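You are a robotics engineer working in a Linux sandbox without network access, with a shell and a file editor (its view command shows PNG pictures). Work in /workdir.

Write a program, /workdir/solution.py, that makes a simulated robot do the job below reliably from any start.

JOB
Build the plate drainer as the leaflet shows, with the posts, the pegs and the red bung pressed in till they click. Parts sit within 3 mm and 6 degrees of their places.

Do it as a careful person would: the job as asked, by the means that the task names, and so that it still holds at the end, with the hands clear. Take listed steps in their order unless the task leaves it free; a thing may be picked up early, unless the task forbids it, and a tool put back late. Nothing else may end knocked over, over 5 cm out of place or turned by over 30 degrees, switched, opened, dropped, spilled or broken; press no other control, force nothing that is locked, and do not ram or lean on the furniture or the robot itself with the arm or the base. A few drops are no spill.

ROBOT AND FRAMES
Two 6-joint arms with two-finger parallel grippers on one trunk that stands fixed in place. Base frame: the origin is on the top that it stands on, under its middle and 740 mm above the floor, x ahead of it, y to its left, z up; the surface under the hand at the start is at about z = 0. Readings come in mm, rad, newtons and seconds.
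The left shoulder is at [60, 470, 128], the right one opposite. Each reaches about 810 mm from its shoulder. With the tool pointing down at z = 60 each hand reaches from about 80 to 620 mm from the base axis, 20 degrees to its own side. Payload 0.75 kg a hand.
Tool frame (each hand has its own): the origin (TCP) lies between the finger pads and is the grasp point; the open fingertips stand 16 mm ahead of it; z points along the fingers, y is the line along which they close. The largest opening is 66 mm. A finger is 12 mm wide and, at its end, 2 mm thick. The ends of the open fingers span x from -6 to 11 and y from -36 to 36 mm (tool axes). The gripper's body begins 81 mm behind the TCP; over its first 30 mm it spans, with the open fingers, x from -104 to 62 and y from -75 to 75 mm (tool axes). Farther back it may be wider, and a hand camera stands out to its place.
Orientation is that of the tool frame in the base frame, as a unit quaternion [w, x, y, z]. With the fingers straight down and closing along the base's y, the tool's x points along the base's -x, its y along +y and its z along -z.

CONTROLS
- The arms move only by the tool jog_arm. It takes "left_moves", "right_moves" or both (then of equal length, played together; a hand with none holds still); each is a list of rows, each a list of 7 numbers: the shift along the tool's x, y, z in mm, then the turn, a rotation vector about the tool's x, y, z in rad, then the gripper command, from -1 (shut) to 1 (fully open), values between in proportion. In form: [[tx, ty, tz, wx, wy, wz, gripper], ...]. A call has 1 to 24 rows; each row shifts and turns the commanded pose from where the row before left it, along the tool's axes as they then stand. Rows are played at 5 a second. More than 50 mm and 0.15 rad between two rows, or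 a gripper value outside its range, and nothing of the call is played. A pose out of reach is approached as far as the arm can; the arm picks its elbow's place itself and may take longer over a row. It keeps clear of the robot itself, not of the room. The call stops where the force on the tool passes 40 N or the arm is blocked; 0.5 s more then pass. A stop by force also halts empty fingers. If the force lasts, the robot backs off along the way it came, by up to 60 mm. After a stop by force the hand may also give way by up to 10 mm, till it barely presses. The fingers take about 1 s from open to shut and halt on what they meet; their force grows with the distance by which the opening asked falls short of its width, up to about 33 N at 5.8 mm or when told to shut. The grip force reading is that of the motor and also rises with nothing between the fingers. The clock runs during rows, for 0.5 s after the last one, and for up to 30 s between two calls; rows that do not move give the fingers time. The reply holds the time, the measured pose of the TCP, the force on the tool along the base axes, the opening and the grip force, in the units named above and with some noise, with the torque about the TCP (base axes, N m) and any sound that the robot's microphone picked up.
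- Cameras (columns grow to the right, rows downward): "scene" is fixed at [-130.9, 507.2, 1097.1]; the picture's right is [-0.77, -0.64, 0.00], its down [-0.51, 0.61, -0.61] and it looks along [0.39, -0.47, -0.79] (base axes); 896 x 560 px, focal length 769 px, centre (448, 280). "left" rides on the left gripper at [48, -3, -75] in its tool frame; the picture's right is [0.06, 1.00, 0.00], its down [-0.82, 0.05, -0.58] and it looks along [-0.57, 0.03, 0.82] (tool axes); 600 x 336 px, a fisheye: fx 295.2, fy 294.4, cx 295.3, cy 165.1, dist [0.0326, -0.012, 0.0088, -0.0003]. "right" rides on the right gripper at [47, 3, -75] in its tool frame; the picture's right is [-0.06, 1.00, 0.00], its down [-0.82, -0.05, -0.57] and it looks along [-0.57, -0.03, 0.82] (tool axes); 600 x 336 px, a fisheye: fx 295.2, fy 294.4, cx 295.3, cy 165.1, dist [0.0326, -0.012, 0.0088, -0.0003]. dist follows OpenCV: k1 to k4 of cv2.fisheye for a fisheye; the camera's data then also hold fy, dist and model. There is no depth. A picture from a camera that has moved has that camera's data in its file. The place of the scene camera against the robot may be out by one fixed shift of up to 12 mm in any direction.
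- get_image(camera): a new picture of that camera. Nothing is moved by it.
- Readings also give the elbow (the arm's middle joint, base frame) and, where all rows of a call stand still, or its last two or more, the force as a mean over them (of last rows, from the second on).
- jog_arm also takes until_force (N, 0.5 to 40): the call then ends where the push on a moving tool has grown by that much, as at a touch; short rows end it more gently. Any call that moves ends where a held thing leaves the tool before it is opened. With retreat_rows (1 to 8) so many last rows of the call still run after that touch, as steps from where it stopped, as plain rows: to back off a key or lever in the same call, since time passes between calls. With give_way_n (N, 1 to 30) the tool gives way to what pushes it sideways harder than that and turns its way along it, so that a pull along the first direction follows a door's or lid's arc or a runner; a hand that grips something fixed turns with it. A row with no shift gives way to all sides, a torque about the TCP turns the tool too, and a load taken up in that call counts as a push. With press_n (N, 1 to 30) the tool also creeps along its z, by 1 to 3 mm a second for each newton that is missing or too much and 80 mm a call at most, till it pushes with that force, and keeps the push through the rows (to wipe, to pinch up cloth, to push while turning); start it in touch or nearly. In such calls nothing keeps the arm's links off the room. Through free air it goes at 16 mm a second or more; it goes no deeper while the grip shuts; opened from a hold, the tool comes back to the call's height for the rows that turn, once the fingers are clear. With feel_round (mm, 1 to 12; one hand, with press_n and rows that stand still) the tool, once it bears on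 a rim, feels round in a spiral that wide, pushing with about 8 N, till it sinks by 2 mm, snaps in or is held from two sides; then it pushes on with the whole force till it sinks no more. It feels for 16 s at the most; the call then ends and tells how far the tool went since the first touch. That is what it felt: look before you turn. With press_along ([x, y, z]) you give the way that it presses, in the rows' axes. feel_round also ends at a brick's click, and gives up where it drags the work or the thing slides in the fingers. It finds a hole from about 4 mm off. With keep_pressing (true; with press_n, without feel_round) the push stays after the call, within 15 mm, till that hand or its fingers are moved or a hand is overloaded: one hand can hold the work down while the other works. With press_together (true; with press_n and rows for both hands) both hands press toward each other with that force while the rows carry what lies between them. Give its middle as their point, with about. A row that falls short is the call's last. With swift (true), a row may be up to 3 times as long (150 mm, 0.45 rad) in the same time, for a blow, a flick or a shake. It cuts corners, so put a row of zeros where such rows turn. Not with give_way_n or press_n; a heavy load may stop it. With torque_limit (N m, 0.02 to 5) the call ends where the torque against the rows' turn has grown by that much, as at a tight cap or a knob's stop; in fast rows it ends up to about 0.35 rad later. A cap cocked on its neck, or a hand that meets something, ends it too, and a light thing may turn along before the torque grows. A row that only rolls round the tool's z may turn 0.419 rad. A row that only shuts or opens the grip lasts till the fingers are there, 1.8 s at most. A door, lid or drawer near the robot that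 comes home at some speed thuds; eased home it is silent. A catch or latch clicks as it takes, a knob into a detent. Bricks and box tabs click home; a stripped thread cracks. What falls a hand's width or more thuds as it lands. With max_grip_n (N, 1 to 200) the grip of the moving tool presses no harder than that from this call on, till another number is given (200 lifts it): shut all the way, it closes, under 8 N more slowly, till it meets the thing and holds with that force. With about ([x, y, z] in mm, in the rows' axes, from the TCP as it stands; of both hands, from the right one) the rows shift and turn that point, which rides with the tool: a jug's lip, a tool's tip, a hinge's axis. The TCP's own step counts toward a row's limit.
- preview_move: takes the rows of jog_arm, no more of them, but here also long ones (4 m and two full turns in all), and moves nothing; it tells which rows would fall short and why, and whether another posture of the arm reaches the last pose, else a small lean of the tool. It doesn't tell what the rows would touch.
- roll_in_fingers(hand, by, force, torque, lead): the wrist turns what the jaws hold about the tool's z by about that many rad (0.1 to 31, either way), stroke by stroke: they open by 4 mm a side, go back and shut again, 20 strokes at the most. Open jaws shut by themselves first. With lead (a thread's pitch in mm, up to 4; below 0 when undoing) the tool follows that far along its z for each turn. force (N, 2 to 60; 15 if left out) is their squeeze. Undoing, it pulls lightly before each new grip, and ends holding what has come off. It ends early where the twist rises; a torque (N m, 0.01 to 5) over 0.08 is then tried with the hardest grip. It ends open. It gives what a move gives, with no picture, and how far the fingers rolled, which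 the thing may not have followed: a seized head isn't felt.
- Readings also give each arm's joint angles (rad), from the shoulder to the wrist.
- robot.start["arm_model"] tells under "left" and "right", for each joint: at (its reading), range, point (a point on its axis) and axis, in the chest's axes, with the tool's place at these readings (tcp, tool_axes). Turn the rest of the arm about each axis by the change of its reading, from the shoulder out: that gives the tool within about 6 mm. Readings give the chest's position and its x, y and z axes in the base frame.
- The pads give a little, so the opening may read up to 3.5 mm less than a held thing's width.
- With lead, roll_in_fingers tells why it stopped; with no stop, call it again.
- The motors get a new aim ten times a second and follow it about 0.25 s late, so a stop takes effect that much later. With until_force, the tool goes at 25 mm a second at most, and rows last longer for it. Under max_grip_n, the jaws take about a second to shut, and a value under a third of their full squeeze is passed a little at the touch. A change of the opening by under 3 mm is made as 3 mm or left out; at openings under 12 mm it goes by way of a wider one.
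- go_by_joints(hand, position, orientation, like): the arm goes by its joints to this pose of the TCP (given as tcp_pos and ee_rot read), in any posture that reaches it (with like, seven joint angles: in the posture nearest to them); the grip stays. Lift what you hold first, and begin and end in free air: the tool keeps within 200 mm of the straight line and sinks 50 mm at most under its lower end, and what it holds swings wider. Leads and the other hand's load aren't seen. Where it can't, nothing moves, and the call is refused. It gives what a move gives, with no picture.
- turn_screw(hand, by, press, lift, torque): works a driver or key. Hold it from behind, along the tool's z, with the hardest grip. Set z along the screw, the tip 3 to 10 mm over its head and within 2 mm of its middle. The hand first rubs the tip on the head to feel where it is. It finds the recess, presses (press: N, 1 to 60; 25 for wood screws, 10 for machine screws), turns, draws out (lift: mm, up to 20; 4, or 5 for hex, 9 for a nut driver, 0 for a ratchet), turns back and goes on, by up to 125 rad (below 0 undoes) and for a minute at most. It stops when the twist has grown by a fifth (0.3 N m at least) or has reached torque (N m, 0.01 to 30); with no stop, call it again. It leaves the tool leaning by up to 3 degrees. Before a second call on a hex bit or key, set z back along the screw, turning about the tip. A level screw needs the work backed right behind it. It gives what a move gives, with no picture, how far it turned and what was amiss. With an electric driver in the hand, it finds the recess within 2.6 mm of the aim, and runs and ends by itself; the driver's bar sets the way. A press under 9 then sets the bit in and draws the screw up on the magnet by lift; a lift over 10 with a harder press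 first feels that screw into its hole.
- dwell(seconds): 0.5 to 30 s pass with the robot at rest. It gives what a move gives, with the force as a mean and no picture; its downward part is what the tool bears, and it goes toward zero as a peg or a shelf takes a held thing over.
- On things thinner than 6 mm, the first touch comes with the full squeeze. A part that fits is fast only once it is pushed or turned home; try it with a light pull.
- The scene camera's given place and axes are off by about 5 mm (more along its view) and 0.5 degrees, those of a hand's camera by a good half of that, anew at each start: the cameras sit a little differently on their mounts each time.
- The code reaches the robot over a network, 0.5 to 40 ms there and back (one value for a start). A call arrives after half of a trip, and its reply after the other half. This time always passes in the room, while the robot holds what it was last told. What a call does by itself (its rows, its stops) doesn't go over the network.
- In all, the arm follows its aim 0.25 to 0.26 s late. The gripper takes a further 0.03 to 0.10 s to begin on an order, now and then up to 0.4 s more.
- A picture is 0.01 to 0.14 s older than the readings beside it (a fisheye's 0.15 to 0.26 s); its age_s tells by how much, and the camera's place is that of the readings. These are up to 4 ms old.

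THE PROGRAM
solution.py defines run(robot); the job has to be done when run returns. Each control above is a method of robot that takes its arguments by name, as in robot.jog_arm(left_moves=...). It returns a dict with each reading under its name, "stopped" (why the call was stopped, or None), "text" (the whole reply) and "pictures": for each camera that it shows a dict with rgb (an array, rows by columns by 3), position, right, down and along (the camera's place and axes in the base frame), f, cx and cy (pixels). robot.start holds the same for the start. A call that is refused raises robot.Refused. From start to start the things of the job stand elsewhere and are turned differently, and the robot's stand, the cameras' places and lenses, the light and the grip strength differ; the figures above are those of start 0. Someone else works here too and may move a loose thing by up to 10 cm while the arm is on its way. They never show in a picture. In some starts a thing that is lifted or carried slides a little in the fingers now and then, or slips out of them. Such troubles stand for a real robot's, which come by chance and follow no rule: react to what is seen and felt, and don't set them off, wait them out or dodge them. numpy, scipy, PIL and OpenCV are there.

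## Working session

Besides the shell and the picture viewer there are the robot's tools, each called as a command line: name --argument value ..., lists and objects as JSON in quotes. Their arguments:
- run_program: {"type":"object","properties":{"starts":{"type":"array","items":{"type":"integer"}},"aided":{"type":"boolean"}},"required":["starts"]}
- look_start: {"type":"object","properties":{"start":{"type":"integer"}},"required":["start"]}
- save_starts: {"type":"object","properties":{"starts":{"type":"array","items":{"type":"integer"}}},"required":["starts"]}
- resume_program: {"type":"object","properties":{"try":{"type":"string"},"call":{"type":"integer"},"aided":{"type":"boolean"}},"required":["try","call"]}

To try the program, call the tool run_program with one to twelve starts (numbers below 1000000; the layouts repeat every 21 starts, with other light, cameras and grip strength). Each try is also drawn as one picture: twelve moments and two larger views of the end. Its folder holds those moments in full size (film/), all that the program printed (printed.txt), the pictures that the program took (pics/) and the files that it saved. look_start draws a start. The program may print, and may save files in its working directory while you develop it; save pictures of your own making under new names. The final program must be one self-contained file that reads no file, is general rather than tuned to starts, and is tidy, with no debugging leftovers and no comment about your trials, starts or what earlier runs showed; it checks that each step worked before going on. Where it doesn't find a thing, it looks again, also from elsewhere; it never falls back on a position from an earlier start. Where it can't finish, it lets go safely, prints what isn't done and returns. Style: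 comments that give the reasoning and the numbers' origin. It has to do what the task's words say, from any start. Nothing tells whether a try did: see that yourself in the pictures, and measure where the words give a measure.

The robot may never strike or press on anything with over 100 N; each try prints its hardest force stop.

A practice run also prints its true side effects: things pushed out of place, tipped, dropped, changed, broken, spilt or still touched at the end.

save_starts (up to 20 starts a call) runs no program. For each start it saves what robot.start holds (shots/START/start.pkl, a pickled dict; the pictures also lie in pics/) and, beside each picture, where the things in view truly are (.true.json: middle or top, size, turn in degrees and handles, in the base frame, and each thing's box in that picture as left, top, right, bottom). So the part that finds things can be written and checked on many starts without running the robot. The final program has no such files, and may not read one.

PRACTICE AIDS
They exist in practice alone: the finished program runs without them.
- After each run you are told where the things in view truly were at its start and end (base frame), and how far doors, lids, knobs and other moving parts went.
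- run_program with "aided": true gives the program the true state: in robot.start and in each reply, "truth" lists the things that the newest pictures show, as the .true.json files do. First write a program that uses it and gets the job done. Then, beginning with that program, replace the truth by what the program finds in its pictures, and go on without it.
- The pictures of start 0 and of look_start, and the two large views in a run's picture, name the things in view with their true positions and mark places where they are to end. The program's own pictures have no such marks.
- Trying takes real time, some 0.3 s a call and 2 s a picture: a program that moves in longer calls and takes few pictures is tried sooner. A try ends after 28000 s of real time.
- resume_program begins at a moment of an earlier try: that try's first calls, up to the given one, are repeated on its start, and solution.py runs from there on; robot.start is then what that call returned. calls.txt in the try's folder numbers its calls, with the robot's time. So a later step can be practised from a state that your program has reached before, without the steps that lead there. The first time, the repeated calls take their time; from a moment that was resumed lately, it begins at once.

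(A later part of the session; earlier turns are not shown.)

```bash
cd /workdir; cat rec.py; cat rp.py; cat ov.py; cat dv.py
```

```text
class Rec:
    """Development wrapper: records every call and reply."""
    def __init__(s,robot):
        import time
        s._r=robot;s.start=robot.start;s.Refused=robot.Refused;s.log=[('start',{},s._strip(robot.start))];s._t=time.time()
    def _strip(s,o):
        o=dict(o);o['pictures']={c:{k:v for k,v in p.items() if k!='rgb'} for c,p in o.get('pictures',{}).items()};return o
    def __getattr__(s,n):
        def f(**k):
            o=getattr(s._r,n)(**k);s.log.append((n,k,s._strip(o)))
            for c,p in o.get('pictures',{}).items():
                import cv2,os
                os.makedirs('im',exist_ok=True);cv2.imwrite(f'im/{len(s.log)-1:04d}_{c}.png',p['rgb'][...,::-1])
            return o
        return f
    def save(s):
        import pickle,time
        pickle.dump(s.log,open('log.pkl','wb'));print('real',round(time.time()-s._t),end=' ')
import os,time,pickle,traceback
np.set_printoptions(suppress=True,linewidth=200,precision=2)
_LOG=[None]
def note(*a):
    if _LOG[0] is None:_LOG[0]=open('trace.txt','w',buffering=1)
    print(*a,file=_LOG[0])
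_see=Bench.see
def _see2(B,ph,t,*a,**k):
    g,d=B.chart.guess(ph,t);m=B.measure;box=[]
    B.measure=lambda *x:(box.append(m(*x)),box[-1])[1]
    try:ok=_see(B,ph,t,*a,**k)
    finally:del B.measure
    f=box[-1];e=six_of(inverse(g)@f.place)
    if f.count:note(f'   [{ph.n}] {ph.arm.side[0]} {t.kind.name} n={f.count} s={f.support:.2f}',e[:3].round(1),(e[3:]/DEG).round(1),'' if ok else 'REJECTED' if ok is False else '-')
    ph.shown=getattr(ph,'shown',[])+[t];snap(B,ph,ph.shown);return ok
Bench.see=_see2
_photo=Arm.photograph
def _photo2(a):
    p=_photo(a);p.n=len(a.robot.log)-1;return p
Arm.photograph=_photo2
def snap(B,ph,things):
    os.makedirs('ov',exist_ok=True)
    pickle.dump(dict(side=ph.arm.side,cam=ph.camera,clear=cv2.imencode('.png',ph.clear)[1],things=[(t.kind.name,t.place,t in things or t.holder in things and t.holder.kind in PACKED) for t in B.things]),open(f'ov/{ph.n:04d}.pkl','wb'))
_REF=[None]
_play=Arm.play
def _play2(a,commands,**k):
    try:_play(a,commands,**k)
    finally:
        o=a.robot.log[-1][2];said=' | '.join(l for l in o['text'].split('\n') if not l.startswith(('left','right','clock','chest')))
        if _REF[0] and _REF[0][0] is a:
            e=_REF[0][1]();note(f'    {len(a.robot.log)-1}',e.round(1),'F',np.array(o.get(a.side+'_mean force',o[a.side+'_contact_force'])).round(1),'gap',a.gap,'lag',((a.command-a.angles)*1e3).round().astype(int),said)
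        elif said:note(f'    {len(a.robot.log)-1}',a.side,said)
Arm.play=_play2
def traced(cls,name,ref=None):
    f=getattr(cls,name)
    def g(B,*a,**k):
        def d(x):
            if isinstance(x,(Thing,Seat)):return x.kind.name
            if isinstance(x,Arm):return x.side
            if isinstance(x,Grasp):return 'grasp'+str([(K.grasps+K.offers+K.presses).index(x) for K in KINDS_ if x in K.grasps+K.offers+K.presses])
            return x if isinstance(x,(int,float,str)) else ''
        R=B.right.robot;note('>',name,*map(d,a),f'#{len(R.log)}',f"t={[o['clock'] for _,_,o in R.log[-40:] if 'clock' in o][-1]} cpu={time.process_time():.0f}")
        old=_REF[0]
        if ref:_REF[0]=ref(B,*a)
        try:
            r=f(B,*a,**k)
            if r is not None:note('<',name,r if not isinstance(r,(Thing,Seat)) else r.place[:3,3])
            return r
        except Trouble as e:note('! ',name,e);raise
        finally:_REF[0]=old
    setattr(cls,name,g)
KINDS_=[k for k in list(globals().values()) if isinstance(k,Kind)]
def _lower_ref(B,part,goal,seat,stop):
    return part.holder,lambda:(moved(inverse(goal(seat.depth)@part.seat)@part.place,part.kind.tips[:2])-part.kind.tips[:2]).ravel()
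def _press_ref(B,arm,*a):
    r=arm.place;return arm,lambda:pose_error(arm.place,r)*(1,1,1,57,57,57)
_pr=Handler.press;Handler.press=lambda B,*a:_pr(*a)
traced(Handler,'lower',_lower_ref);traced(Handler,'press',_press_ref)
for n_ in('pick','reach_for','fit','inspect','press_home','shows_in','set_down','watch'):traced(Handler,n_)
for n_ in('hunt','confirm','find','calibrate','rummage'):traced(Surveyor,n_)
for n_ in('install','recover','lay_down'):traced(Builder,n_)
_run=run
def run(robot):
    robot=Rec(robot)
    try:_run(robot)
    except Exception:
        note(traceback.format_exc());print(traceback.format_exc()[-300:])
    finally:robot.save();import resource;print('rss',resource.getrusage(0).ru_maxrss//1000,'cpu',round(time.process_time()))
"""rp.py RUN n1 n2 ... : replays a run's own program on its recorded replies; saves the builder just before call n."""
import pickle,sys,os,io,cv2,numpy as np
def tables(ns):
    K={v.name:v for v in ns.values() if isinstance(v,ns['Kind'])}
    T={('K',n):k for n,k in K.items()}
    for n,k in K.items():
        for f in('grasps','offers','presses'):
            for i,g in enumerate(getattr(k,f)):T['G',n,f,i]=g
    for n,v in ns.items():
        if isinstance(v,type) and v.__module__==ns['Kind'].__module__:T['C',n]=v
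    return T
def save(B,ns,path):
    ids={id(v):k for k,v in tables(ns).items()};ids[id(B.left.robot)]=('R',)
    class P(pickle.Pickler):
        def persistent_id(s,o):return ids.get(id(o))
    P(open(path,'wb')).dump(B)
def restore(run,n,ns,robot=None):
    T=tables(ns);T['R',]=robot
    class U(pickle.Unpickler):
        def persistent_load(s,k):return T[tuple(k)]
    return U(open(f'/workdir/{run}/state_{n}.pkl','rb')).load()
class Done(BaseException):pass
class Replay:
    class Refused(Exception):pass
    def __init__(s,run,hook=None,at=0):
        s.run=run;s.rec=pickle.load(open(run+'/log.pkl','rb'));s.i=at;s.hook=hook
        s.start=dict(s.rec[0][2]);s.start['pictures']={c:dict(p,rgb=cv2.imread(f'{run}/pics/000_{c}.png')[...,::-1]) for c,p in s.start['pictures'].items()}
    def __getattr__(s,name):
        def f(**k):
            s.i+=1
            if s.hook:s.hook(s.i)
            if s.i>=len(s.rec):raise Done
            n,kk,o=s.rec[s.i]
            if n!=name or set(kk)!=set(k):print('diverged at',s.i);raise Done
            o=dict(o);o['pictures']={c:dict(p,rgb=cv2.imread(f'{s.run}/im/{s.i:04d}_{c}.png')[...,::-1]) for c,p in o['pictures'].items()}
            return o
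        return f
if __name__=='__main__':
    run=os.path.abspath(sys.argv[1]);ns={'__name__':'sol'};stops=list(map(int,sys.argv[2:]));exec(open(run+'/solution.py').read(),ns);box=[]
    init=ns['Builder'].__init__
    def init2(B,r):init(B,r);box.append(B)
    ns['Builder'].__init__=init2
    def hook(i):
        if i in stops:save(box[0],ns,f'{run}/state_{i}.pkl');print('saved',i,flush=True)
        if i>=max(stops):raise Done
    os.makedirs('/tmp/rp%d'%os.getpid());os.chdir('/tmp/rp%d'%os.getpid())
    ns['Rec'].__getattr__=lambda s,n:(lambda **k:(lambda o:(s.log.append((n,k,s._strip(o))),o)[1])(getattr(s._r,n)(**k)))
    ns['snap']=lambda *a:None
    try:ns['run'](Replay(run,hook))
    except Done:pass
"""ov.py RUN n1 n2 ... : overlays of the chart on the run's pictures. n may be n:x0,y0,x1,y1"""
from dv import *
KINDS={k.name:k for k in list(globals().values()) if isinstance(k,Kind)}
def loadov(run,n,log=None):
    log=log or pickle.load(open(run+'/log.pkl','rb'));d=pickle.load(open(f'{run}/ov/{n:04d}.pkl','rb'))
    c=dict(log[n][2]['pictures'][d['side']]);c['rgb']=cv2.imread(f"{run}/im/{n:04d}_{d['side']}.png")[...,::-1]
    ph=Photo(c);ph.clear=cv2.imdecode(d['clear'],0);ph.cam=d['cam'];ph.number=n
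    return ph,[(KINDS[k],p,s) for k,p,s in d['things']]
def show(run,n,crop=None,w=900,draw=True,log=None):
    ph,T=loadov(run,n,log);crop=crop or (0,0,600,336);s=w/(crop[2]-crop[0])
    im=cv2.resize((255*(np.clip(ph.rgb,0,255)/255)**.75).astype(np.uint8),None,fx=s,fy=s,interpolation=cv2.INTER_CUBIC)[...,::-1].copy()
    items=[(k.shape,inverse(ph.cam)@p) for k,p,_ in T]
    for (k,p,on),it in zip(T,items):
        if not(on and draw):continue
        _,px,nn,_,_=ph.edges(*it,[x for x in items if x is not it])
        for a,b in zip(px,nn):
            a=(a+.5)*s-.5;t=b[::-1]*(1,-1)*max(1,s*.4);cv2.line(im,tuple(((a-t)*16).astype(int)),tuple(((a+t)*16).astype(int)),(0,255,0) if k.name in('base','stand','block') else (255,0,255),1,cv2.LINE_AA,4)
    im=im[int(crop[1]*s):int(crop[3]*s),int(crop[0]*s):int(crop[2]*s)].copy();cv2.putText(im,f'{run[5:]} {n}',(3,16),0,.55,(0,255,255),1);return im
if __name__=='__main__':
    ims=[];crop=None;w=800;cols=2;draw=True
    for a in sys.argv[1:]:
        if a.startswith('runs'):run=a.rstrip('/');log=pickle.load(open(run+'/log.pkl','rb'))
        elif a.startswith('c='):crop=tuple(map(int,a[2:].split(','))) if a[2:] else None
        elif a.startswith('w='):w=int(a[2:]);cols=1800//w
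        elif a.startswith('d='):draw=a=='d=1'
        else:ims.append(show(run,int(a),crop,w,draw,log))
    tile(ims,'a',cols)
"""Offline helpers."""
import glob,json,pickle,time,sys
for _f in sorted(glob.glob('/workdir/src/*.py')): exec(compile(open(_f).read(),_f,'exec'))
np.set_printoptions(suppress=True,linewidth=200,precision=2)
def loadpic(png):
    c=json.load(open(png[:-4]+'.json'));c['rgb']=cv2.imread(png)[...,::-1];return c
def campose(c): return pose(c['position'],Rotation.from_matrix(np.array([c['right'],c['down'],c['along']]).T).as_matrix())
def toolpose(o,side):
    q=o[side+'_ee_rot'];return pose(o[side+'_tcp_pos'],Rotation.from_quat([*q[1:],q[0]]).as_matrix())
def runpics(run):
    log=pickle.load(open(run+'/log.pkl','rb'));last=log[0][2];out=[]
    for i,(n,k,o) in enumerate(log):
        if 'left_tcp_pos' in o:last=o
        if n=='get_image':
            c=dict(o['pictures'][k['camera']]);c['rgb']=cv2.imread(f"{run}/im/{i:04d}_{k['camera']}.png")[...,::-1]
            out.append((i,k['camera'],c,last))
    return out
def overlay(ph,items,s=3,crop=None,gamma=0.8,mask=True):
    im=cv2.resize((255*(np.clip(ph.rgb,0,255)/255)**gamma).astype(np.uint8),None,fx=s,fy=s,interpolation=cv2.INTER_CUBIC)[...,::-1].copy()
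    if mask:
        cs,_=cv2.findContours(cv2.resize(ph.clear,None,fx=s,fy=s,interpolation=cv2.INTER_NEAREST),cv2.RETR_LIST,cv2.CHAIN_APPROX_SIMPLE);cv2.drawContours(im,cs,-1,(255,0,255),1)
    for it in items:
        sh,pl=it[:2];oth=[x[:2] for x in items if x is not it]
        p,px,n,c,num=ph.edges(sh,pl,oth)
        oe=it[2][num] if len(it)>2 and it[2] is not None else np.ones(len(num))
        for a,b,w in zip(px,n,oe):
            a=(a+0.5)*s-0.5;t=b[::-1]*(1,-1)*max(1,s*0.7)
            cv2.line(im,tuple(((a-t)*16).astype(int)),tuple(((a+t)*16).astype(int)),(0,255,0) if w>0.3 else (0,0,255),1,cv2.LINE_AA,4)
    if crop:im=im[int(crop[1]*s):int(crop[3]*s),int(crop[0]*s):int(crop[2]*s)]
    return im
def tile(ims,out,cols=2):
    h=max(i.shape[0] for i in ims);w=max(i.shape[1] for i in ims);M=np.zeros((h*((len(ims)+cols-1)//cols),w*min(cols,len(ims)),3),np.uint8)
    for k,i in enumerate(ims):M[k//cols*h:k//cols*h+i.shape[0],k%cols*w:k%cols*w+i.shape[1]]=i
    cv2.imwrite('/workdir/v/'+out+'.png',M)
def triang(obs):
    A=np.zeros((3,3));b=np.zeros(3)
    for o,d in obs:
        M=np.eye(3)-np.outer(d,d);A+=M;b+=M@o
    return np.linalg.solve(A,b)
def bundle(build,par,views,free,doubt,iters=4,reach=3.0,shared=False,psig=2.0,verbose=True):
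    """views: list of dict(ph,place,guess,others,arg). Refines model parameters and poses together."""
    par=dict(par);hold=np.linalg.inv(doubt);nf=len(free)
    for it in range(iters):
        nv=1 if shared else len(views);H=np.zeros((nf+6*nv,)*2);g=np.zeros(nf+6*nv);sup=[];res=[]
        cache={}
        for k,v in enumerate(views):
            arg=v.get('arg',())
            if arg not in cache:cache[arg]=(build(par,*arg),[build({**par,n:par[n]+1e-3},*arg) for n in free])
            sh,shs=cache[arg];ph=v['ph'];pl=v['place'];eye=inverse(pl)[:3,3]
            p,px,n,c,num=ph.edges(sh,pl,v.get('others',()))
            if len(p)<6:continue
            rows=np.einsum('ni,nij->nj',n,ph.slopes(pl,p));J=np.zeros((len(p),len(g)))
            for j,s2 in enumerate(shs):
                if len(s2.samples)!=len(sh.samples):continue
                p2,_,_,_,n2=s2.facing(eye);full=np.full((len(sh.samples),3),np.nan);full[n2]=p2
                J[:,j]=np.nan_to_num(dots(rows[:,:3],(full[num]-p)/1e-3))
            o=nf+(0 if shared else 6*k);J[:,o:o+6]=rows
            wh,cl=ph.crossings(px,n,c,reach);w=cl*np.exp(-0.5*(wh/(reach*0.45))**2);b=np.arange(len(p)),w.argmax(1);w=w[b];r=wh[b]
            H+=(J.T*w)@J;g+=J.T@(w*r);sup.append(w.mean());res.append(np.sqrt((w*r*r).sum()/w.sum()))
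            oe=np.full(len(sh.samples),np.nan);oe[num]=w;v['on']=oe
            if not shared or k==0:H[o:o+6,o:o+6]+=hold;g[o:o+6]-=hold@six_of(inverse(v['guess'])@pl)
        H[:nf,:nf]+=np.eye(nf)/psig**2;d=np.linalg.solve(H+1e-9*np.eye(len(H)),g)
        for j,n in enumerate(free):par[n]+=d[j]
        for k,v in enumerate(views):o=nf+(0 if shared else 6*k);v['place']=v['place']@nudge(d[o:o+6])
    sd=np.sqrt(np.diag(np.linalg.inv(H+1e-9*np.eye(len(H))))[:nf])
    if verbose:print('support %.2f rms %.2f'%(np.mean(sup),np.mean(res)),' '.join(f'{n}={par[n]:.2f}({s:.2f})' for n,s in zip(free,sd)))
    return par
def nominal_ik(chain,goal,q):
    q=q.copy()
    for _ in range(30):
        t,J=chain.slopes(q);e=pose_error(goal,t)
        if abs(e).max()<1e-6:break
        q+=np.linalg.lstsq(J,e,rcond=None)[0]
    return q
def fake_robot(run):
    log=pickle.load(open(run+'/log.pkl','rb'))
    class Fake:
        start=dict(log[0][2]);start['pictures']={s:loadpic(f'{run}/pics/000_{s}.png') for s in('left','right')}
        def get_image(s,camera):return {'pictures':{camera:s.pic}}
    return Fake(),log
def joint_log(run,side):
    """per jog call: index, rows' joint commands, measured angles, reply"""
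    rob,log=fake_robot(run);A=Arm(rob,side);cmd=A.angles.copy();out=[]
    for i,(n,k,o) in enumerate(log):
        if n!='jog_arm' or side+'_moves' not in k:continue
        T=A.chain.forward(cmd)[0];cs=[]
        for r in k[side+'_moves']:
            T=T@nudge(np.array(r[:6]));cmd=nominal_ik(A.chain,T,cmd);cs.append(cmd)
        A.read(o);out.append((i,np.array(cs),A.angles.copy(),o,k))
        if o['stopped']:cmd=A.angles.copy()
    return out
def plot(series,w=600,h=260,title=''):
    im=np.full((h,w,3),255,np.uint8);al=np.concatenate([np.asarray(s,float) for s in series]);lo,hi=al.min(),al.max();hi+=1e-9
    cols=[(0,0,0),(0,0,255),(255,0,0),(0,150,0),(200,0,200),(0,160,200),(120,120,120)]
    for s,c in zip(series,cols):
        pts=np.c_[np.linspace(10,w-10,len(s)),h-10-(np.asarray(s)-lo)/(hi-lo)*(h-30)]
        cv2.polylines(im,[(pts*16).astype(np.int32)],False,c,1,cv2.LINE_AA,4)
        for p in pts:cv2.circle(im,tuple(p.astype(int)),2,c,-1)
    cv2.putText(im,f'{title} [{lo:.1f},{hi:.1f}]',(5,14),0,0.45,(0,0,0));return im
def replay(run,verbose=False):
    rob,log=fake_robot(run);A={s:Arm(rob,s) for s in('left','right')}
    for a in A.values():a.find_fingers(rob.start['pictures'][a.side])
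    ch=Chart(list(A.values()));ch.put('base',on_table(395,-200,-90*DEG),30,6);S=[];P={}
    for i,cam,c,o in runpics(run):
        if cam=='scene':continue
        a=A[cam];a.read(o);q=a.angles.copy();rob.pic=c;ph=a.photograph();P[i]=ph;ph.number=i
        g,d=ch.guess(ph,'base');f=ph.search(BASE,g,d);e=six_of(inverse(g)@f.place)
        ok=ch.absorb(ph,'base',f) if f.support>0.55 and f.count>150 else None
        if verbose:print(i,cam,'sup %.2f'%f.support,f.count,e[:3],e[3:]/DEG,ok,(ph.angles-q)*1e3)
        if ok:S.append((ph,'base',f))
        if len(S) in(5,10) and ok:ch.rework(S)
    ch.rework(S)
    for ph in P.values():ph.cam=ch.camera(ph);ph.maps={}
    return rob,A,ch,P
def views():
    D=pickle.load(open('/workdir/views.pkl','rb'));out={}
    for n,(P,T) in D.items():
        Q={}
        for i,d in P.items():
            p=Photo.__new__(Photo);p.__dict__=dict(d,rgb=d['rgb'].astype(np.float32));Q[i]=p
        out[n]=(Q,T)
    return out
def crop_at(ph,point,half=(110,80),s=4,items=(),gamma=.7):
    c=ph.project(moved(inverse(ph.cam),point));x=int(np.clip(c[0]-half[0],0,600-2*half[0]));y=int(np.clip(c[1]-half[1],0,336-2*half[1]))
    im=overlay(ph,list(items),s,(x,y,x+2*half[0],y+2*half[1]),gamma,False).copy();cv2.putText(im,f'{ph.number} @{x},{y}',(3,16),0,.55,(0,255,255),1);return im
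def survey_set(run,cal=True):
    """HandPhotos of a run, with the arms as calibrated at its end."""
    rob,log=fake_robot(run);A={s:Arm(rob,s) for s in('left','right')};C=pickle.load(open(run+'/cal.pkl','rb'));P={}
    for s,a in A.items():
        a.mount=C[s][1]
        if cal:a.errors=C[s][0]
    for i,cam,c,o in runpics(run):
        for a in A.values():a.read(o)
        rob.pic=c;P[i]=A[cam].photograph();P[i].number=i;P[i].reply=o;P[i].cam=P[i].camera
    return rob,A,P
def bgr(p,w=600,g=1):
    im=cv2.resize((255*(np.clip(p.rgb,0,255)/255)**g).astype(np.uint8)[...,::-1],None,fx=w/600,fy=w/600,interpolation=cv2.INTER_AREA if w<600 else cv2.INTER_CUBIC).copy();cv2.putText(im,f'{p.number}',(3,14),0,.5,(0,255,255));return im
def truth(n):
    ns={};exec(open('/workdir/xt.py').read(),ns);T={}
    for name,x,y,yaw in ns['TRUE'][n%21]:T.setdefault(name,[]).append(on_table(x,y,yaw*DEG))
    h=T['plate hoop'];c=np.mean([t[:3,3] for t in h],0)
    return {BASE:T['drainer base'],STAND:[pose(c,h[0][:3,:3])],BLOCK:[T['corner post'][0]@shift(45,20)],CADDY:T['spoon caddy'],BUNG:T['drain bung'],LONG_RAIL:T['long rail'],SHORT_RAIL:T['short rail']}
```

```bash
cd /workdir; python3 ov.py w=600 runs/017_start84 175 176 186 190 191 206 207 214 215 230 231 234
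```

```text
(no output)
```

View /workdir/v/a.png

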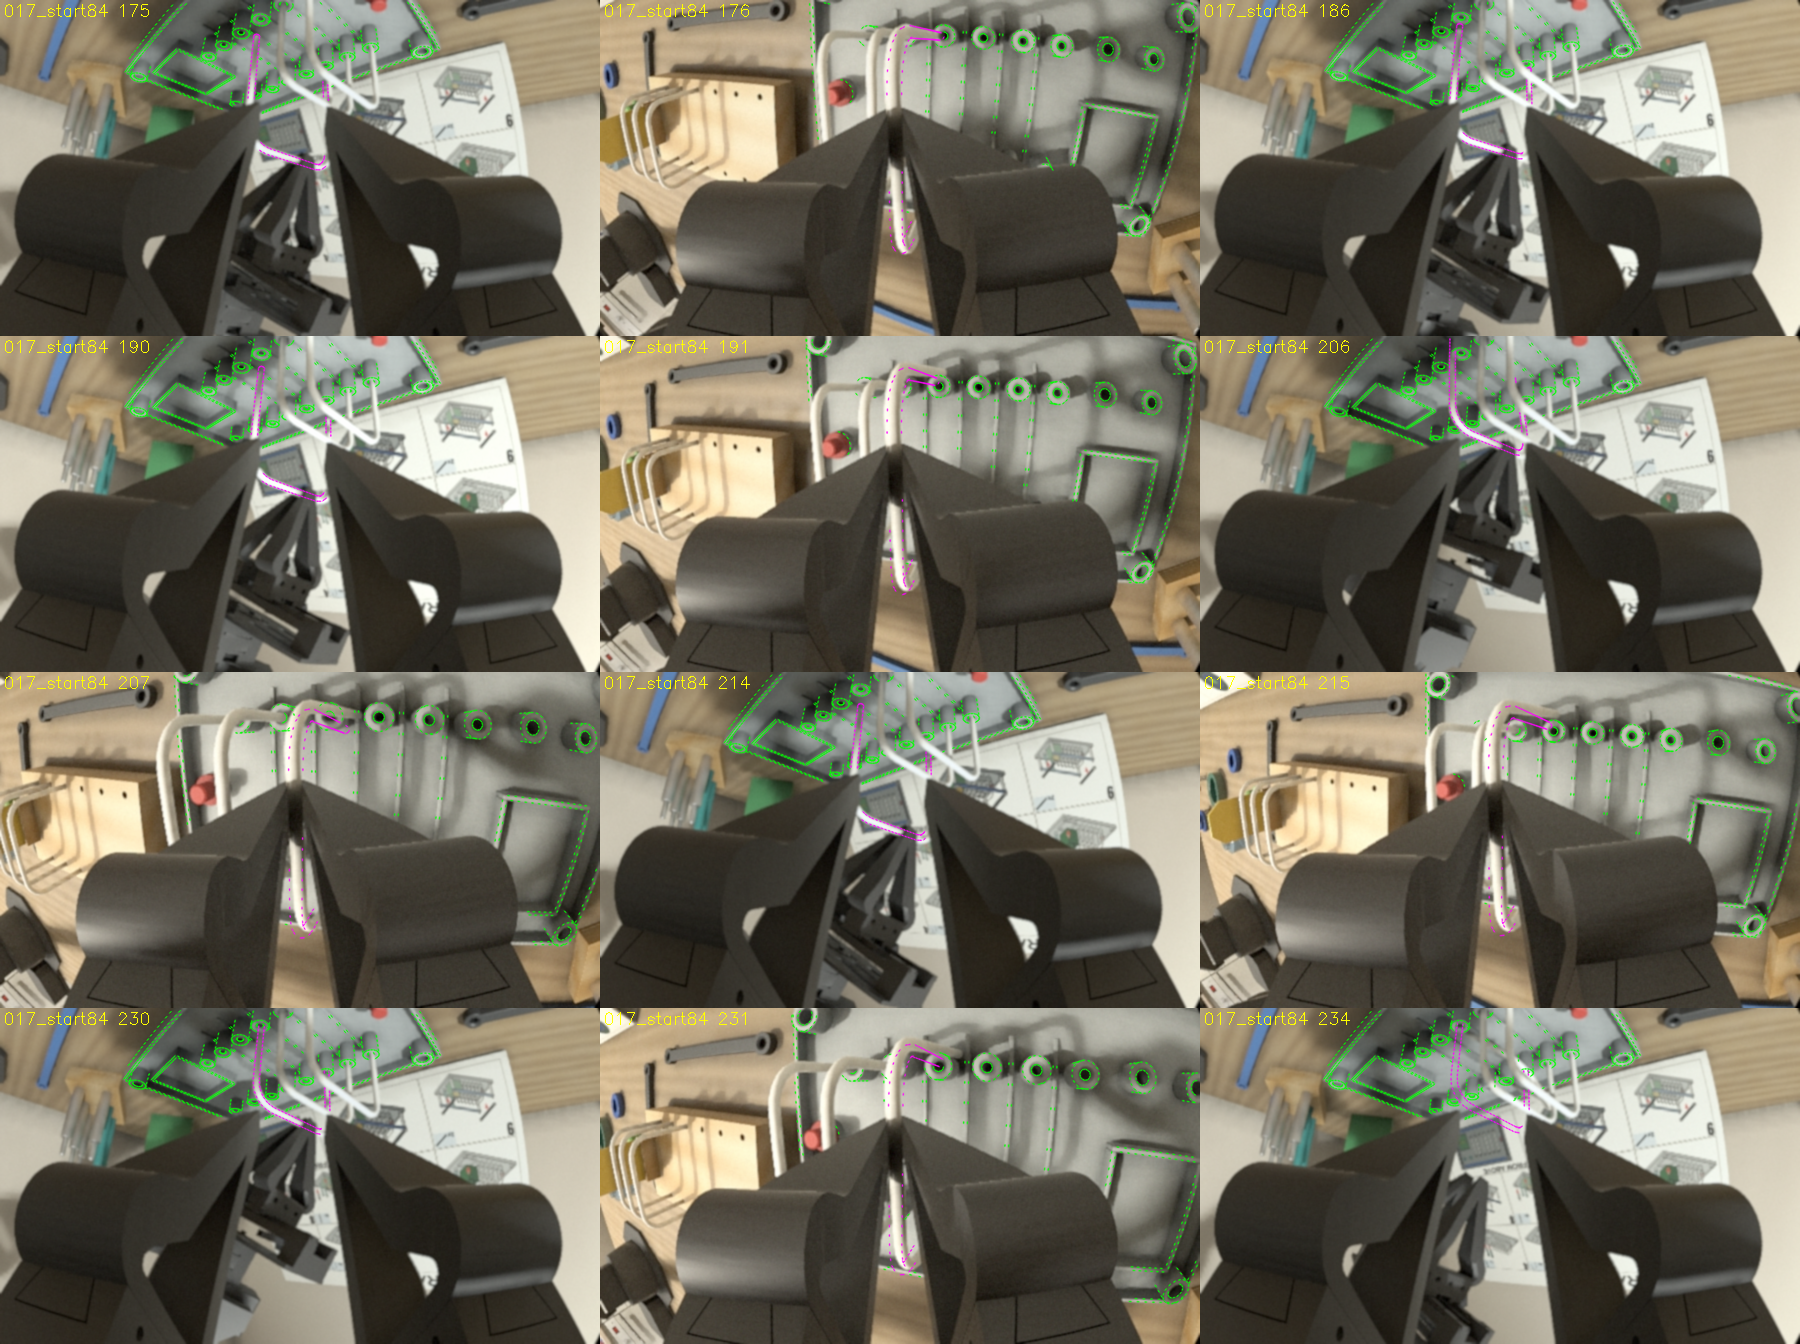

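```bash
cd /workdir; cat src/30_photo.py src/60_chart.py
```

```text
# ---------------------------------------------------------------------------------------------
# Pictures, and fitting a shape to the edges in one.
# ---------------------------------------------------------------------------------------------

class Fit:
    """A shape's pose in the camera's frame, how firmly the picture holds it, and how well it fits."""

    def __init__(self, place, information=np.zeros((6, 6)), count=0, support=0.0, on_edge=None):
        self.place, self.information = place, information
        self.count, self.support, self.on_edge = count, support, on_edge

    @property
    def merit(self):
        """Log odds against chance, which gives a support of up to 0.35. Some six points count as one."""
        return 0.38 * self.count * (self.support - 0.35)


def climb(draws, scores, sizes, stages):
    """Hill climbing by random steps. Returns several distinct leaders, the best first.

    `sizes` tells how far a unit of each coordinate moves the shape. A stage names the coarseness
    for `scores`, how far to scatter the leaders, how far apart to keep them and how many.
    """
    random = np.random.default_rng(0)
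    for coarseness, scatter, apart, count in stages:
        if scatter:
            more = np.repeat(draws, 1200 // len(draws), 0)
            draws = np.vstack([draws, more + random.normal(size=more.shape) * np.minimum(scatter / sizes, 0.6)])
        draws, leaders = draws[np.argsort(-scores(draws, coarseness))], []
        while len(draws) and len(leaders) < count:
            leaders.append(draws[0])
            draws = draws[np.linalg.norm((draws - draws[0]) * sizes, axis=1) > apart]
        draws = np.array(leaders)
    return draws


class Photo:
    def __init__(self, picture):
        self.focal = np.array([picture["f"], picture["fy"]], np.float32)
        self.centre = np.array([picture["cx"], picture["cy"]], np.float32)
        self.bend = np.array(picture["dist"], np.float32)
        self.rgb = cv2.GaussianBlur(np.asarray(picture["rgb"], np.float32), (0, 0), 0.6)
        self.size = np.array(self.rgb.shape[1::-1])
        self.clear = np.zeros(self.rgb.shape[:2], np.uint8)
        self.clear[3:-3, 3:-3] = 1

    def bent(self, angle):
        """OpenCV's fisheye model: the factor by which the lens stretches an angle off its axis."""
        a, k = np.minimum(angle, 1.4) ** 2, self.bend
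        return 1 + a * (k[0] + a * (k[1] + a * (k[2] + a * k[3])))

    def project(self, points):
        off = np.sqrt(points[..., 0] ** 2 + points[..., 1] ** 2) + 1e-9
        angle = np.arctan2(off, points[..., 2])
        scale = angle * self.bent(angle) / off
        return np.stack([points[..., i] * scale * self.focal[i] + self.centre[i] for i in (0, 1)], -1)

    def cells(self, turns, shifts, points, scale, low, high):
        """For many poses at once: the rows and columns of some points in a window of a scaled-down map."""
        seen = np.float32(turns) @ np.float32(points).T + np.float32(shifts[..., None])
        at = (self.project(seen.transpose(0, 2, 1)) + 0.5) / scale
        return tuple(np.clip(at[..., i] - np.float32(low[i]), 0, int(high[i] - low[i] - 1)).astype(int) for i in (1, 0))

    def rays(self, pixels):
        flat = (np.asarray(pixels, float) - self.centre) / self.focal
        angle = off = np.linalg.norm(flat, axis=-1, keepdims=True) + 1e-9
        for _ in range(6):
            angle = off / self.bent(angle)
        return np.concatenate([flat * np.sin(angle) / off, np.cos(angle)], -1)

    def cover(self, corners, margin):
        """Rule out the part of the picture behind a convex body."""
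        i, j = np.triu_indices(len(corners), 1)
        share = np.linspace(0, 1, 7)[:, None, None]
        pixels = self.project(corners[i] * share + corners[j] * (1 - share)).reshape(-1, 2)
        hull = cv2.convexHull(pixels.round().astype(np.int32))
        cv2.fillConvexPoly(self.clear, hull, 0)
        cv2.polylines(self.clear, [hull], True, 0, 2 * margin)

    def shows(self, pixels):
        at = np.clip(pixels.round().astype(int), 0, self.size - 1)
        return self.clear[at[..., 1], at[..., 0]] > 0

    @staticmethod
    def hidden(points, others):
        """Which points lie behind one of some (shape, pose) pairs, all in the camera's frame."""
        hidden, sight = np.zeros(len(points), bool), unit(points)
        for other, place in others:
            middle = moved(place, other.middle)
            near = middle @ middle - np.maximum(sight @ middle, 0) ** 2 < (other.radius + 1) ** 2
            if near.any():
                back = inverse(place)
                hidden[near] |= other.hides(back[:3, 3], moved(back, points[near]), 1.0, 4.0)
        return hidden

    def edges(self, shape, place, others=()):
        """The shape's edge points in view: points, pixels, normals in the picture, cues, numbers."""
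        eye = inverse(place)[:3, 3]
        point, tangent, side, cue, number = shape.facing(eye)
        seen = moved(place, point)
        pixel = self.project(seen)
        keep = np.flatnonzero(self.shows(pixel))
        keep = keep[~shape.hides(eye, point[keep], -0.2, 3.5)]
        keep = keep[~self.hidden(seen[keep], others)]
        point, pixel = point[keep], pixel[keep]
        along = unit(self.project(moved(place, point + 0.1 * tangent[keep])) - pixel)
        normal = along[:, ::-1] * (1, -1)
        inward = dots(normal, self.project(moved(place, point + 0.1 * side[keep])) - pixel)
        return point, pixel, normal * np.where(inward < 0, -1, 1)[:, None], cue[keep], number[keep]

    def slopes(self, place, point):
        """How each point's pixel moves with a nudge of the shape: points x 2 x 6."""
        pixel = self.project(moved(place, point))
        by_shift = np.stack([self.project(moved(place, point + 0.01 * e)) - pixel for e in (X, Y, Z)], 2) / 0.01
        return np.concatenate([by_shift, np.cross(point[:, None], by_shift)], 2)

    def promise(self, shape, place, others, alike):
        """The information on a shape's pose to be hoped for; edges before things coloured `alike` give little."""
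        point, _, normal, _, _ = self.edges(shape, place, others)
        rows = np.einsum("ni,nij->nj", normal, self.slopes(place, point))
        return (rows.T * np.where(self.hidden(5 * moved(place, point), alike), 0.1, 1)) @ rows

    @staticmethod
    def contrast(slope, level, weights):
        """Contrast per pixel, and the cosine between the change of colour and a cue's weights."""
        change = slope / level
        return np.sqrt(dots(slope, slope)) / level.mean(-1), dots(change, weights) / np.sqrt(dots(change, change) + 1e-12)

    @staticmethod
    def suits(agree, cue):
        """An edge counts only where the colour changes the way that its cue expects."""
        return np.clip(5 * agree + (cue == ANY), 0, 1)

    def crossings(self, pixel, normal, cue, reach):
        """Along each normal: where edges cross it (px) and how clear each is (0 to 1)."""
        steps = np.arange(-reach - 1, reach + 1.01, 0.5)
        line = pixel[:, None] + normal[:, None] * steps[:, None]
        profile = 0
        for aside in (-1.2, 0, 1.2):
            at = (line + aside * (normal[:, ::-1] * (1, -1))[:, None]).astype(np.float32)
            profile = profile + cv2.remap(self.rgb, at, None, cv2.INTER_CUBIC, borderMode=cv2.BORDER_REPLICATE) / 3
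        slope = profile[:, 2:] - profile[:, :-2]
        clear, agree = self.contrast(slope, cv2.blur(profile, (9, 1))[:, 1:-1] + 25, CUES[cue][:, None])
        clear = clear * self.suits(agree, cue[:, None]) * self.shows(line[:, 1:-1])
        size = np.linalg.norm(slope, axis=2)
        before, here, after = size[:, :-2], size[:, 1:-1], size[:, 2:]
        peak = (here > before) & (here >= after)
        where = steps[2:-2] + 0.25 * peak * (before - after) / np.minimum(before - 2 * here + after, -1e-6)
        clear = clear[:, 1:-1] ** 2
        # The cameras' grain gives contrasts of about 0.02 a pixel; a plain edge gives 0.1 or more.
        return where, peak * clear / (clear + 0.06 ** 2)

    def fit(self, shape, guess, doubt, others=(), reach=6.0, start=None):
        """Pull a shape onto the edges within `reach` px, held by the guess and its covariance."""
        place = guess if start is None else start
        hold = np.linalg.inv(doubt)
        for span in (reach, max(3.0, reach / 2), 2.5):
            point, pixel, normal, cue, number = self.edges(shape, place, others)
            if len(point) < 6:
                return Fit(guess)
            rows = np.einsum("ni,nij->nj", normal, self.slopes(place, point))
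            where, clear = self.crossings(pixel, normal, cue, span)
            astray, step = six_of(inverse(guess) @ place), np.zeros(6)
            # Shade on a rounded edge shifts it by some 0.3 mm, which from close by is a pixel or more.
            shade = 0.3 * self.focal[0] / np.linalg.norm(moved(place, point), axis=1)
            for width in np.geomspace(span * 0.6, max(0.6, span / 6), 6):
                miss = where - (rows @ step)[:, None]
                weights = clear * np.exp(-0.5 * (miss / np.hypot(width, shade)[:, None]) ** 2)
                best = np.arange(len(point)), weights.argmax(1)
                # Neighbouring points share their errors, so each counts as good to 1.1 px only.
                weight = weights[best] / (max(1.1, width) ** 2 + 2 * shade ** 2)
                information = (rows.T * weight) @ rows
                step = np.linalg.solve(information + hold, rows.T @ (weight * where[best]) - hold @ astray)
            place = place @ nudge(step)
        on_edge = np.full(len(shape.samples), np.nan)
        on_edge[number] = weights[best]
        return Fit(place, information, len(point), weights[best].mean(), on_edge)

    def edge_layers(self, low, high, cue):
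        """For a window of the picture at half size, and 12 directions: the edges that suit a cue."""
        window = np.s_[2 * low[1]:2 * high[1], 2 * low[0]:2 * high[0]]
        small = cv2.resize(self.rgb[window], None, fx=0.5, fy=0.5, interpolation=cv2.INTER_AREA)
        level = cv2.blur(small, (3, 3)) + 25
        dx, dy = (cv2.Sobel(small, -1, *d, scale=1 / 8) for d in ((1, 0), (0, 1)))
        angles = np.arange(6, dtype=np.float32)[:, None, None, None] * np.pi / 6
        size, agree = self.contrast(dx * np.cos(angles) + dy * np.sin(angles), level, CUES[cue].astype(np.float32))
        layers = np.concatenate([size * self.suits(agree, cue), size * self.suits(-agree, cue)])
        layers *= (layers > 0.88 * layers.max(0)) * self.clear[window][::2, ::2]
        return layers ** 2 / (layers ** 2 + 0.08 ** 2)

    @staticmethod
    def nearness(layer, blur):
        """How near each pixel is to an edge. Clutter has edges everywhere, so the local mean is taken off."""
        disc = cv2.getStructuringElement(cv2.MORPH_ELLIPSE, (2 * blur - 1,) * 2)
        layer = cv2.GaussianBlur(cv2.dilate(layer, disc), (0, 0), 0.7 * blur)
        return layer - 0.7 * cv2.blur(layer, (8 * blur + 5,) * 2)

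    def search(self, shape, guess, doubt, others=(), tries=4000):
        """Find a shape whose pose is too unsure for fit(): score random poses, then fit the best."""
        point, pixel, normal, cue, _ = self.edges(shape, guess, others)
        if len(point) < 6:
            return Fit(guess)
        root = np.linalg.cholesky(doubt)
        slopes = self.slopes(guess, point).reshape(-1, 6) @ root
        sizes, ways = np.linalg.eigh(slopes.T @ slopes / len(point))
        sizes = np.sqrt(np.maximum(sizes, 1e-9))    # px of movement for each independent way to err
        if sizes[-1] < 2.5:
            return self.fit(shape, guess, doubt, others)
        random = np.random.default_rng(0)
        some = random.permutation(len(point))[:160]
        point, cue = point[some], cue[some]
        layer = np.round(np.arctan2(normal[some, 1], normal[some, 0]) * 6 / np.pi).astype(int) % 12
        margin = 4 * np.linalg.norm(sizes) + 24
        low, high = np.clip([pixel.min(0) - margin, pixel.max(0) + margin], 0, self.size).astype(int) // 2
        layers = {c: self.edge_layers(low, high, c) for c in set(cue)}
        pairs, which = np.unique(np.c_[cue, layer], axis=0, return_inverse=True)
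        clear = self.clear[::2, ::2][low[1]:high[1], low[0]:high[0]]
        maps = {blur: np.array([self.nearness(layers[c][i], blur) for c, i in pairs]) * clear for blur in (1, 2, 3)}

        def scores(draws, blur):
            steps = draws @ ways.T @ root.T
            turns = guess[:3, :3] @ Rotation.from_rotvec(steps[:, 3:]).as_matrix()
            rows, columns = self.cells(turns, moved(guess, steps[:, :3]), point, 2, low, high)
            return maps[blur][which.ravel(), rows, columns].mean(1) - 0.002 * dots(draws, draws)

        def odds(fit):
            # The guess is mostly right, but things do get knocked: its errors have long tails.
            astray = np.linalg.solve(root, six_of(inverse(guess) @ fit.place))
            return fit.merit - 6 * np.log1p(astray @ astray / 6)

        best = climb(1.2 * random.normal(size=(tries, 6)), scores, sizes,
                     [(3, 0, 7.5, 25), (3, 4.0, 7.5, 15), (2, 2.5, 5, 8), (1, 1.5, 2.5, 5), (1, 0.8, 2.5, 3)])
        starts = [guess] + [guess @ nudge(root @ ways @ b) for b in best]
        return max((self.fit(shape, guess, doubt, others, 5.0, start) for start in starts), key=odds)

    @property
    def tints(self):
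        """Logarithms of blue over red, of green over their mean, and of brightness."""
        red, green, blue = np.log(np.maximum(self.rgb, 0) + 4).transpose(2, 0, 1)
        return np.dstack([blue - red, green - (red + blue) / 2, green])

    def against(self, wood):
        """The tints less those of the wood, which takes out the camera's colour cast and exposure."""
        tints = self.tints
        unlike = abs(tints[..., 0] - wood[0]) + (self.clear == 0)
        return tints - np.r_[wood, np.median(tints[unlike <= max(0.1, np.percentile(unlike, 5)), 2])]

    def stain(self, paint, wood, alike):
        """At half size: 1 where a paint shows, 0 where not, 0.4 where things coloured `alike` leave it open."""
        tints = self.against(wood).astype(np.float32)
        mask = cv2.inRange(tints, *paint) > 0
        if paint == WHITE:      # white wire differs from pale plastic only by being thin and brighter
            mask &= cv2.morphologyEx(tints[..., 2], cv2.MORPH_TOPHAT, np.ones((13, 13))) > 0.12
        mask = cv2.dilate(np.float32(mask), np.ones((4, 4)))[1::2, 1::2]
        explained = np.zeros_like(mask)
        explained[mask > 0] = self.hidden(3000 * self.rays(2 * np.argwhere(mask)[:, ::-1] + 0.5), alike)
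        return np.where(self.clear[::2, ::2], mask * (1 - 0.6 * cv2.dilate(explained, np.ones((5, 5)))), 0.4)

    def scan(self, table, bodies, halo, wood, swing):
        """Rough places on the table, as (score, pose), at which some points fall on their paints.

        `bodies` maps paints to points; the `halo` points lie round them and should miss the paints.
        """
        tints, random, eye = self.against(wood).astype(np.float32), np.random.default_rng(0), inverse(table)
        maps, draws = [], []
        for paint, points in bodies.items():
            mask = cv2.inRange(tints, *paint) // 255 * self.clear
            layer = cv2.dilate(mask, np.ones((3, 3))).astype(np.float32)
            maps.append({blur: (cv2.GaussianBlur(layer, (0, 0), blur) - 0.5) * self.clear for blur in (1, 2)})
            # A draw supposes that a painted pixel shows one of the points, at a random heading.
            rays = self.rays(np.argwhere(mask)[:, ::-1]) @ eye[:3, :3].T
            rays = rays[rays[:, 2] < -eye[2, 3] / 800]
            if len(rays) < 12:
                return []
            ray, point, yaw = random.choice(rays, 6000), random.choice(points, 6000), random.uniform(-swing, swing, 6000)
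            hit = eye[:3, 3] + ray * ((point[:, 2] - eye[2, 3]) / ray[:, 2])[:, None]
            draws.append(np.c_[(hit - Rotation.from_rotvec(np.outer(yaw, Z)).apply(point))[:, :2] / 100, yaw])
        samples = [random.choice(points, 48) for points in bodies.values()]

        def pixels(draws, points):
            turns = table[:3, :3] @ Rotation.from_rotvec(np.outer(draws[:, 2], Z)).as_matrix()
            return self.cells(turns, moved(table, draws * (100, 100, 0)), points, 1, (0, 0), self.size)

        def scores(draws, blur):
            around = pixels(draws, halo)
            return np.mean([layers[blur][pixels(draws, points)].mean(1) - 0.6 * layers[blur][around].mean(1)
                            for layers, points in zip(maps, samples)], 0) - (abs(wrap(draws[:, 2])) > swing)

        sizes = np.array([100, 100, np.hypot(halo[:, 0], halo[:, 1]).mean()])
        best = climb(np.vstack(draws), scores, sizes, [(2, 0, 25, 30), (2, 12, 25, 15), (1, 5, 25, 8), (1, 2, 30, 4)])
        return [(score, on_table(100 * x, 100 * y, yaw)) for score, (x, y, yaw) in zip(scores(best, 1), best)]

# ---------------------------------------------------------------------------------------------
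# The chart: one Kalman filter for the errors of both arms and the places of all things.
# ---------------------------------------------------------------------------------------------

def flat(mm, degrees):
    """The covariance of a pose that stays on the table."""
    return spread((mm, mm, 0), (0, 0, degrees))


class Thing:
    """Its seat is its pose in the frame of what holds it: a hand, another thing or the table.

    A thing that is fast sits in its holder with so little play that the two are seen as one.
    """

    def __init__(self, kind, seat, holder=None):
        self.kind, self.seat, self.holder = kind, seat, holder
        self.lost = self.fast = self.taken = False

    @property
    def place(self):
        return self.seat if self.holder is None else self.holder.place @ self.seat

    @property
    def root(self):
        return self.holder.root if isinstance(self.holder, Thing) else self


class Chart:
    # What the model of an arm leaves unexplained in one picture, taken at the wrist.
    ARM_NOISE = carry(shift(z=-100)) @ spread(0.3, 0.08) @ carry(shift(z=-100)).T

    def __init__(self, arms):
        self.slots, self.covariance = {}, np.zeros((0, 0))
        for arm in arms:
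            self.enter(arm, np.diag(arm.ERRORS ** 2))

    def enter(self, key, covariance):
        """Start, or start again, the estimate for an arm or a thing."""
        if key not in self.slots:
            self.slots[key] = np.arange(len(covariance)) + len(self.covariance)
            self.covariance = np.pad(self.covariance, (0, len(covariance)))
        self.covariance[self.slots[key], :] = self.covariance[:, self.slots[key]] = 0
        self.loosen(key, covariance)

    def loosen(self, key, covariance):
        self.covariance[np.ix_(self.slots[key], self.slots[key])] += covariance

    def expect(self, photo, thing):
        """A thing's pose in the camera's frame, its slopes by the state, and the arms' own noise."""
        view = inverse(photo.camera) @ thing.place
        slopes, noise = np.zeros((6, len(self.covariance))), np.zeros((6, 6))
        link, within = thing, np.eye(4)
        while isinstance(link, Thing):
            slopes[:, self.slots[link]] = carry(inverse(within))
            link, within = link.holder, link.seat @ within
        # A hand's camera sees what that hand holds whatever the arm's errors are.
        if link is not photo.arm:
            hands = [(photo.arm, photo.angles, -carry(inverse(photo.arm.mount @ view)))]
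            hands += [(link, link.angles, carry(inverse(within)))] if link else []
            for arm, angles, lever in hands:
                slopes[:, self.slots[arm]] = lever @ arm.error_slopes(angles)
                noise += lever @ self.ARM_NOISE @ lever.T
        return view, slopes, noise + spread(0.02, 0.01)

    def guess(self, photo, thing):
        """Where a thing should show in a picture, and the covariance of that."""
        view, slopes, noise = self.expect(photo, thing)
        return view, slopes @ self.covariance @ slopes.T + noise

    def apply(self, step):
        for key, slot in self.slots.items():
            if isinstance(key, Thing):
                key.seat = key.seat @ nudge(step[slot])
            else:
                key.errors = key.errors + step[slot]

    @staticmethod
    def bias(shape, place):
        """The error of a fit that no number of edge points averages out.

        Blur and shade make a thing seem some 0.4 mm larger or smaller all round, and so nearer
        or farther, or make one side seem so, which reads as a lean toward the camera.
        """
        sight = inverse(place)[:3, 3] - shape.middle
        share, along = 0.4 / shape.radius, np.outer(unit(sight), unit(sight))
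        bias, lever = spread(0.1, 0.03), carry(shift(*shape.middle))
        bias[:3, :3] += share ** 2 * np.outer(sight, sight)
        bias[3:, 3:] += (1.5 * share) ** 2 * (np.eye(3) - along)
        return lever @ bias @ lever.T

    def absorb(self, photo, thing, fit):
        """Update the chart by a fit. Returns False, changing nothing, if the two can't be squared."""
        error = np.linalg.inv(fit.information + np.linalg.inv(spread(300, 200))) + self.bias(thing.kind.shape, fit.place)
        before = {key: dict(vars(key)) for key in self.slots}
        step = np.zeros(len(self.covariance))
        for _ in range(3):
            view, slopes, noise = self.expect(photo, thing)
            news = six_of(inverse(view) @ fit.place) + slopes @ step
            trust = np.linalg.inv(slopes @ self.covariance @ slopes.T + noise + error)
            gain = self.covariance @ slopes.T @ trust
            change = gain @ news - step
            self.apply(change)
            step += change
            if abs(slopes @ change)[:3].max() < 1.5:
                break
        if news @ trust @ news > 60:
            for key, values in before.items():
                vars(key).update(values)
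            return False
        self.covariance = self.covariance - np.einsum("ik,kj", gain, slopes @ self.covariance)
        self.covariance = (self.covariance + self.covariance.T) / 2
        return True
```

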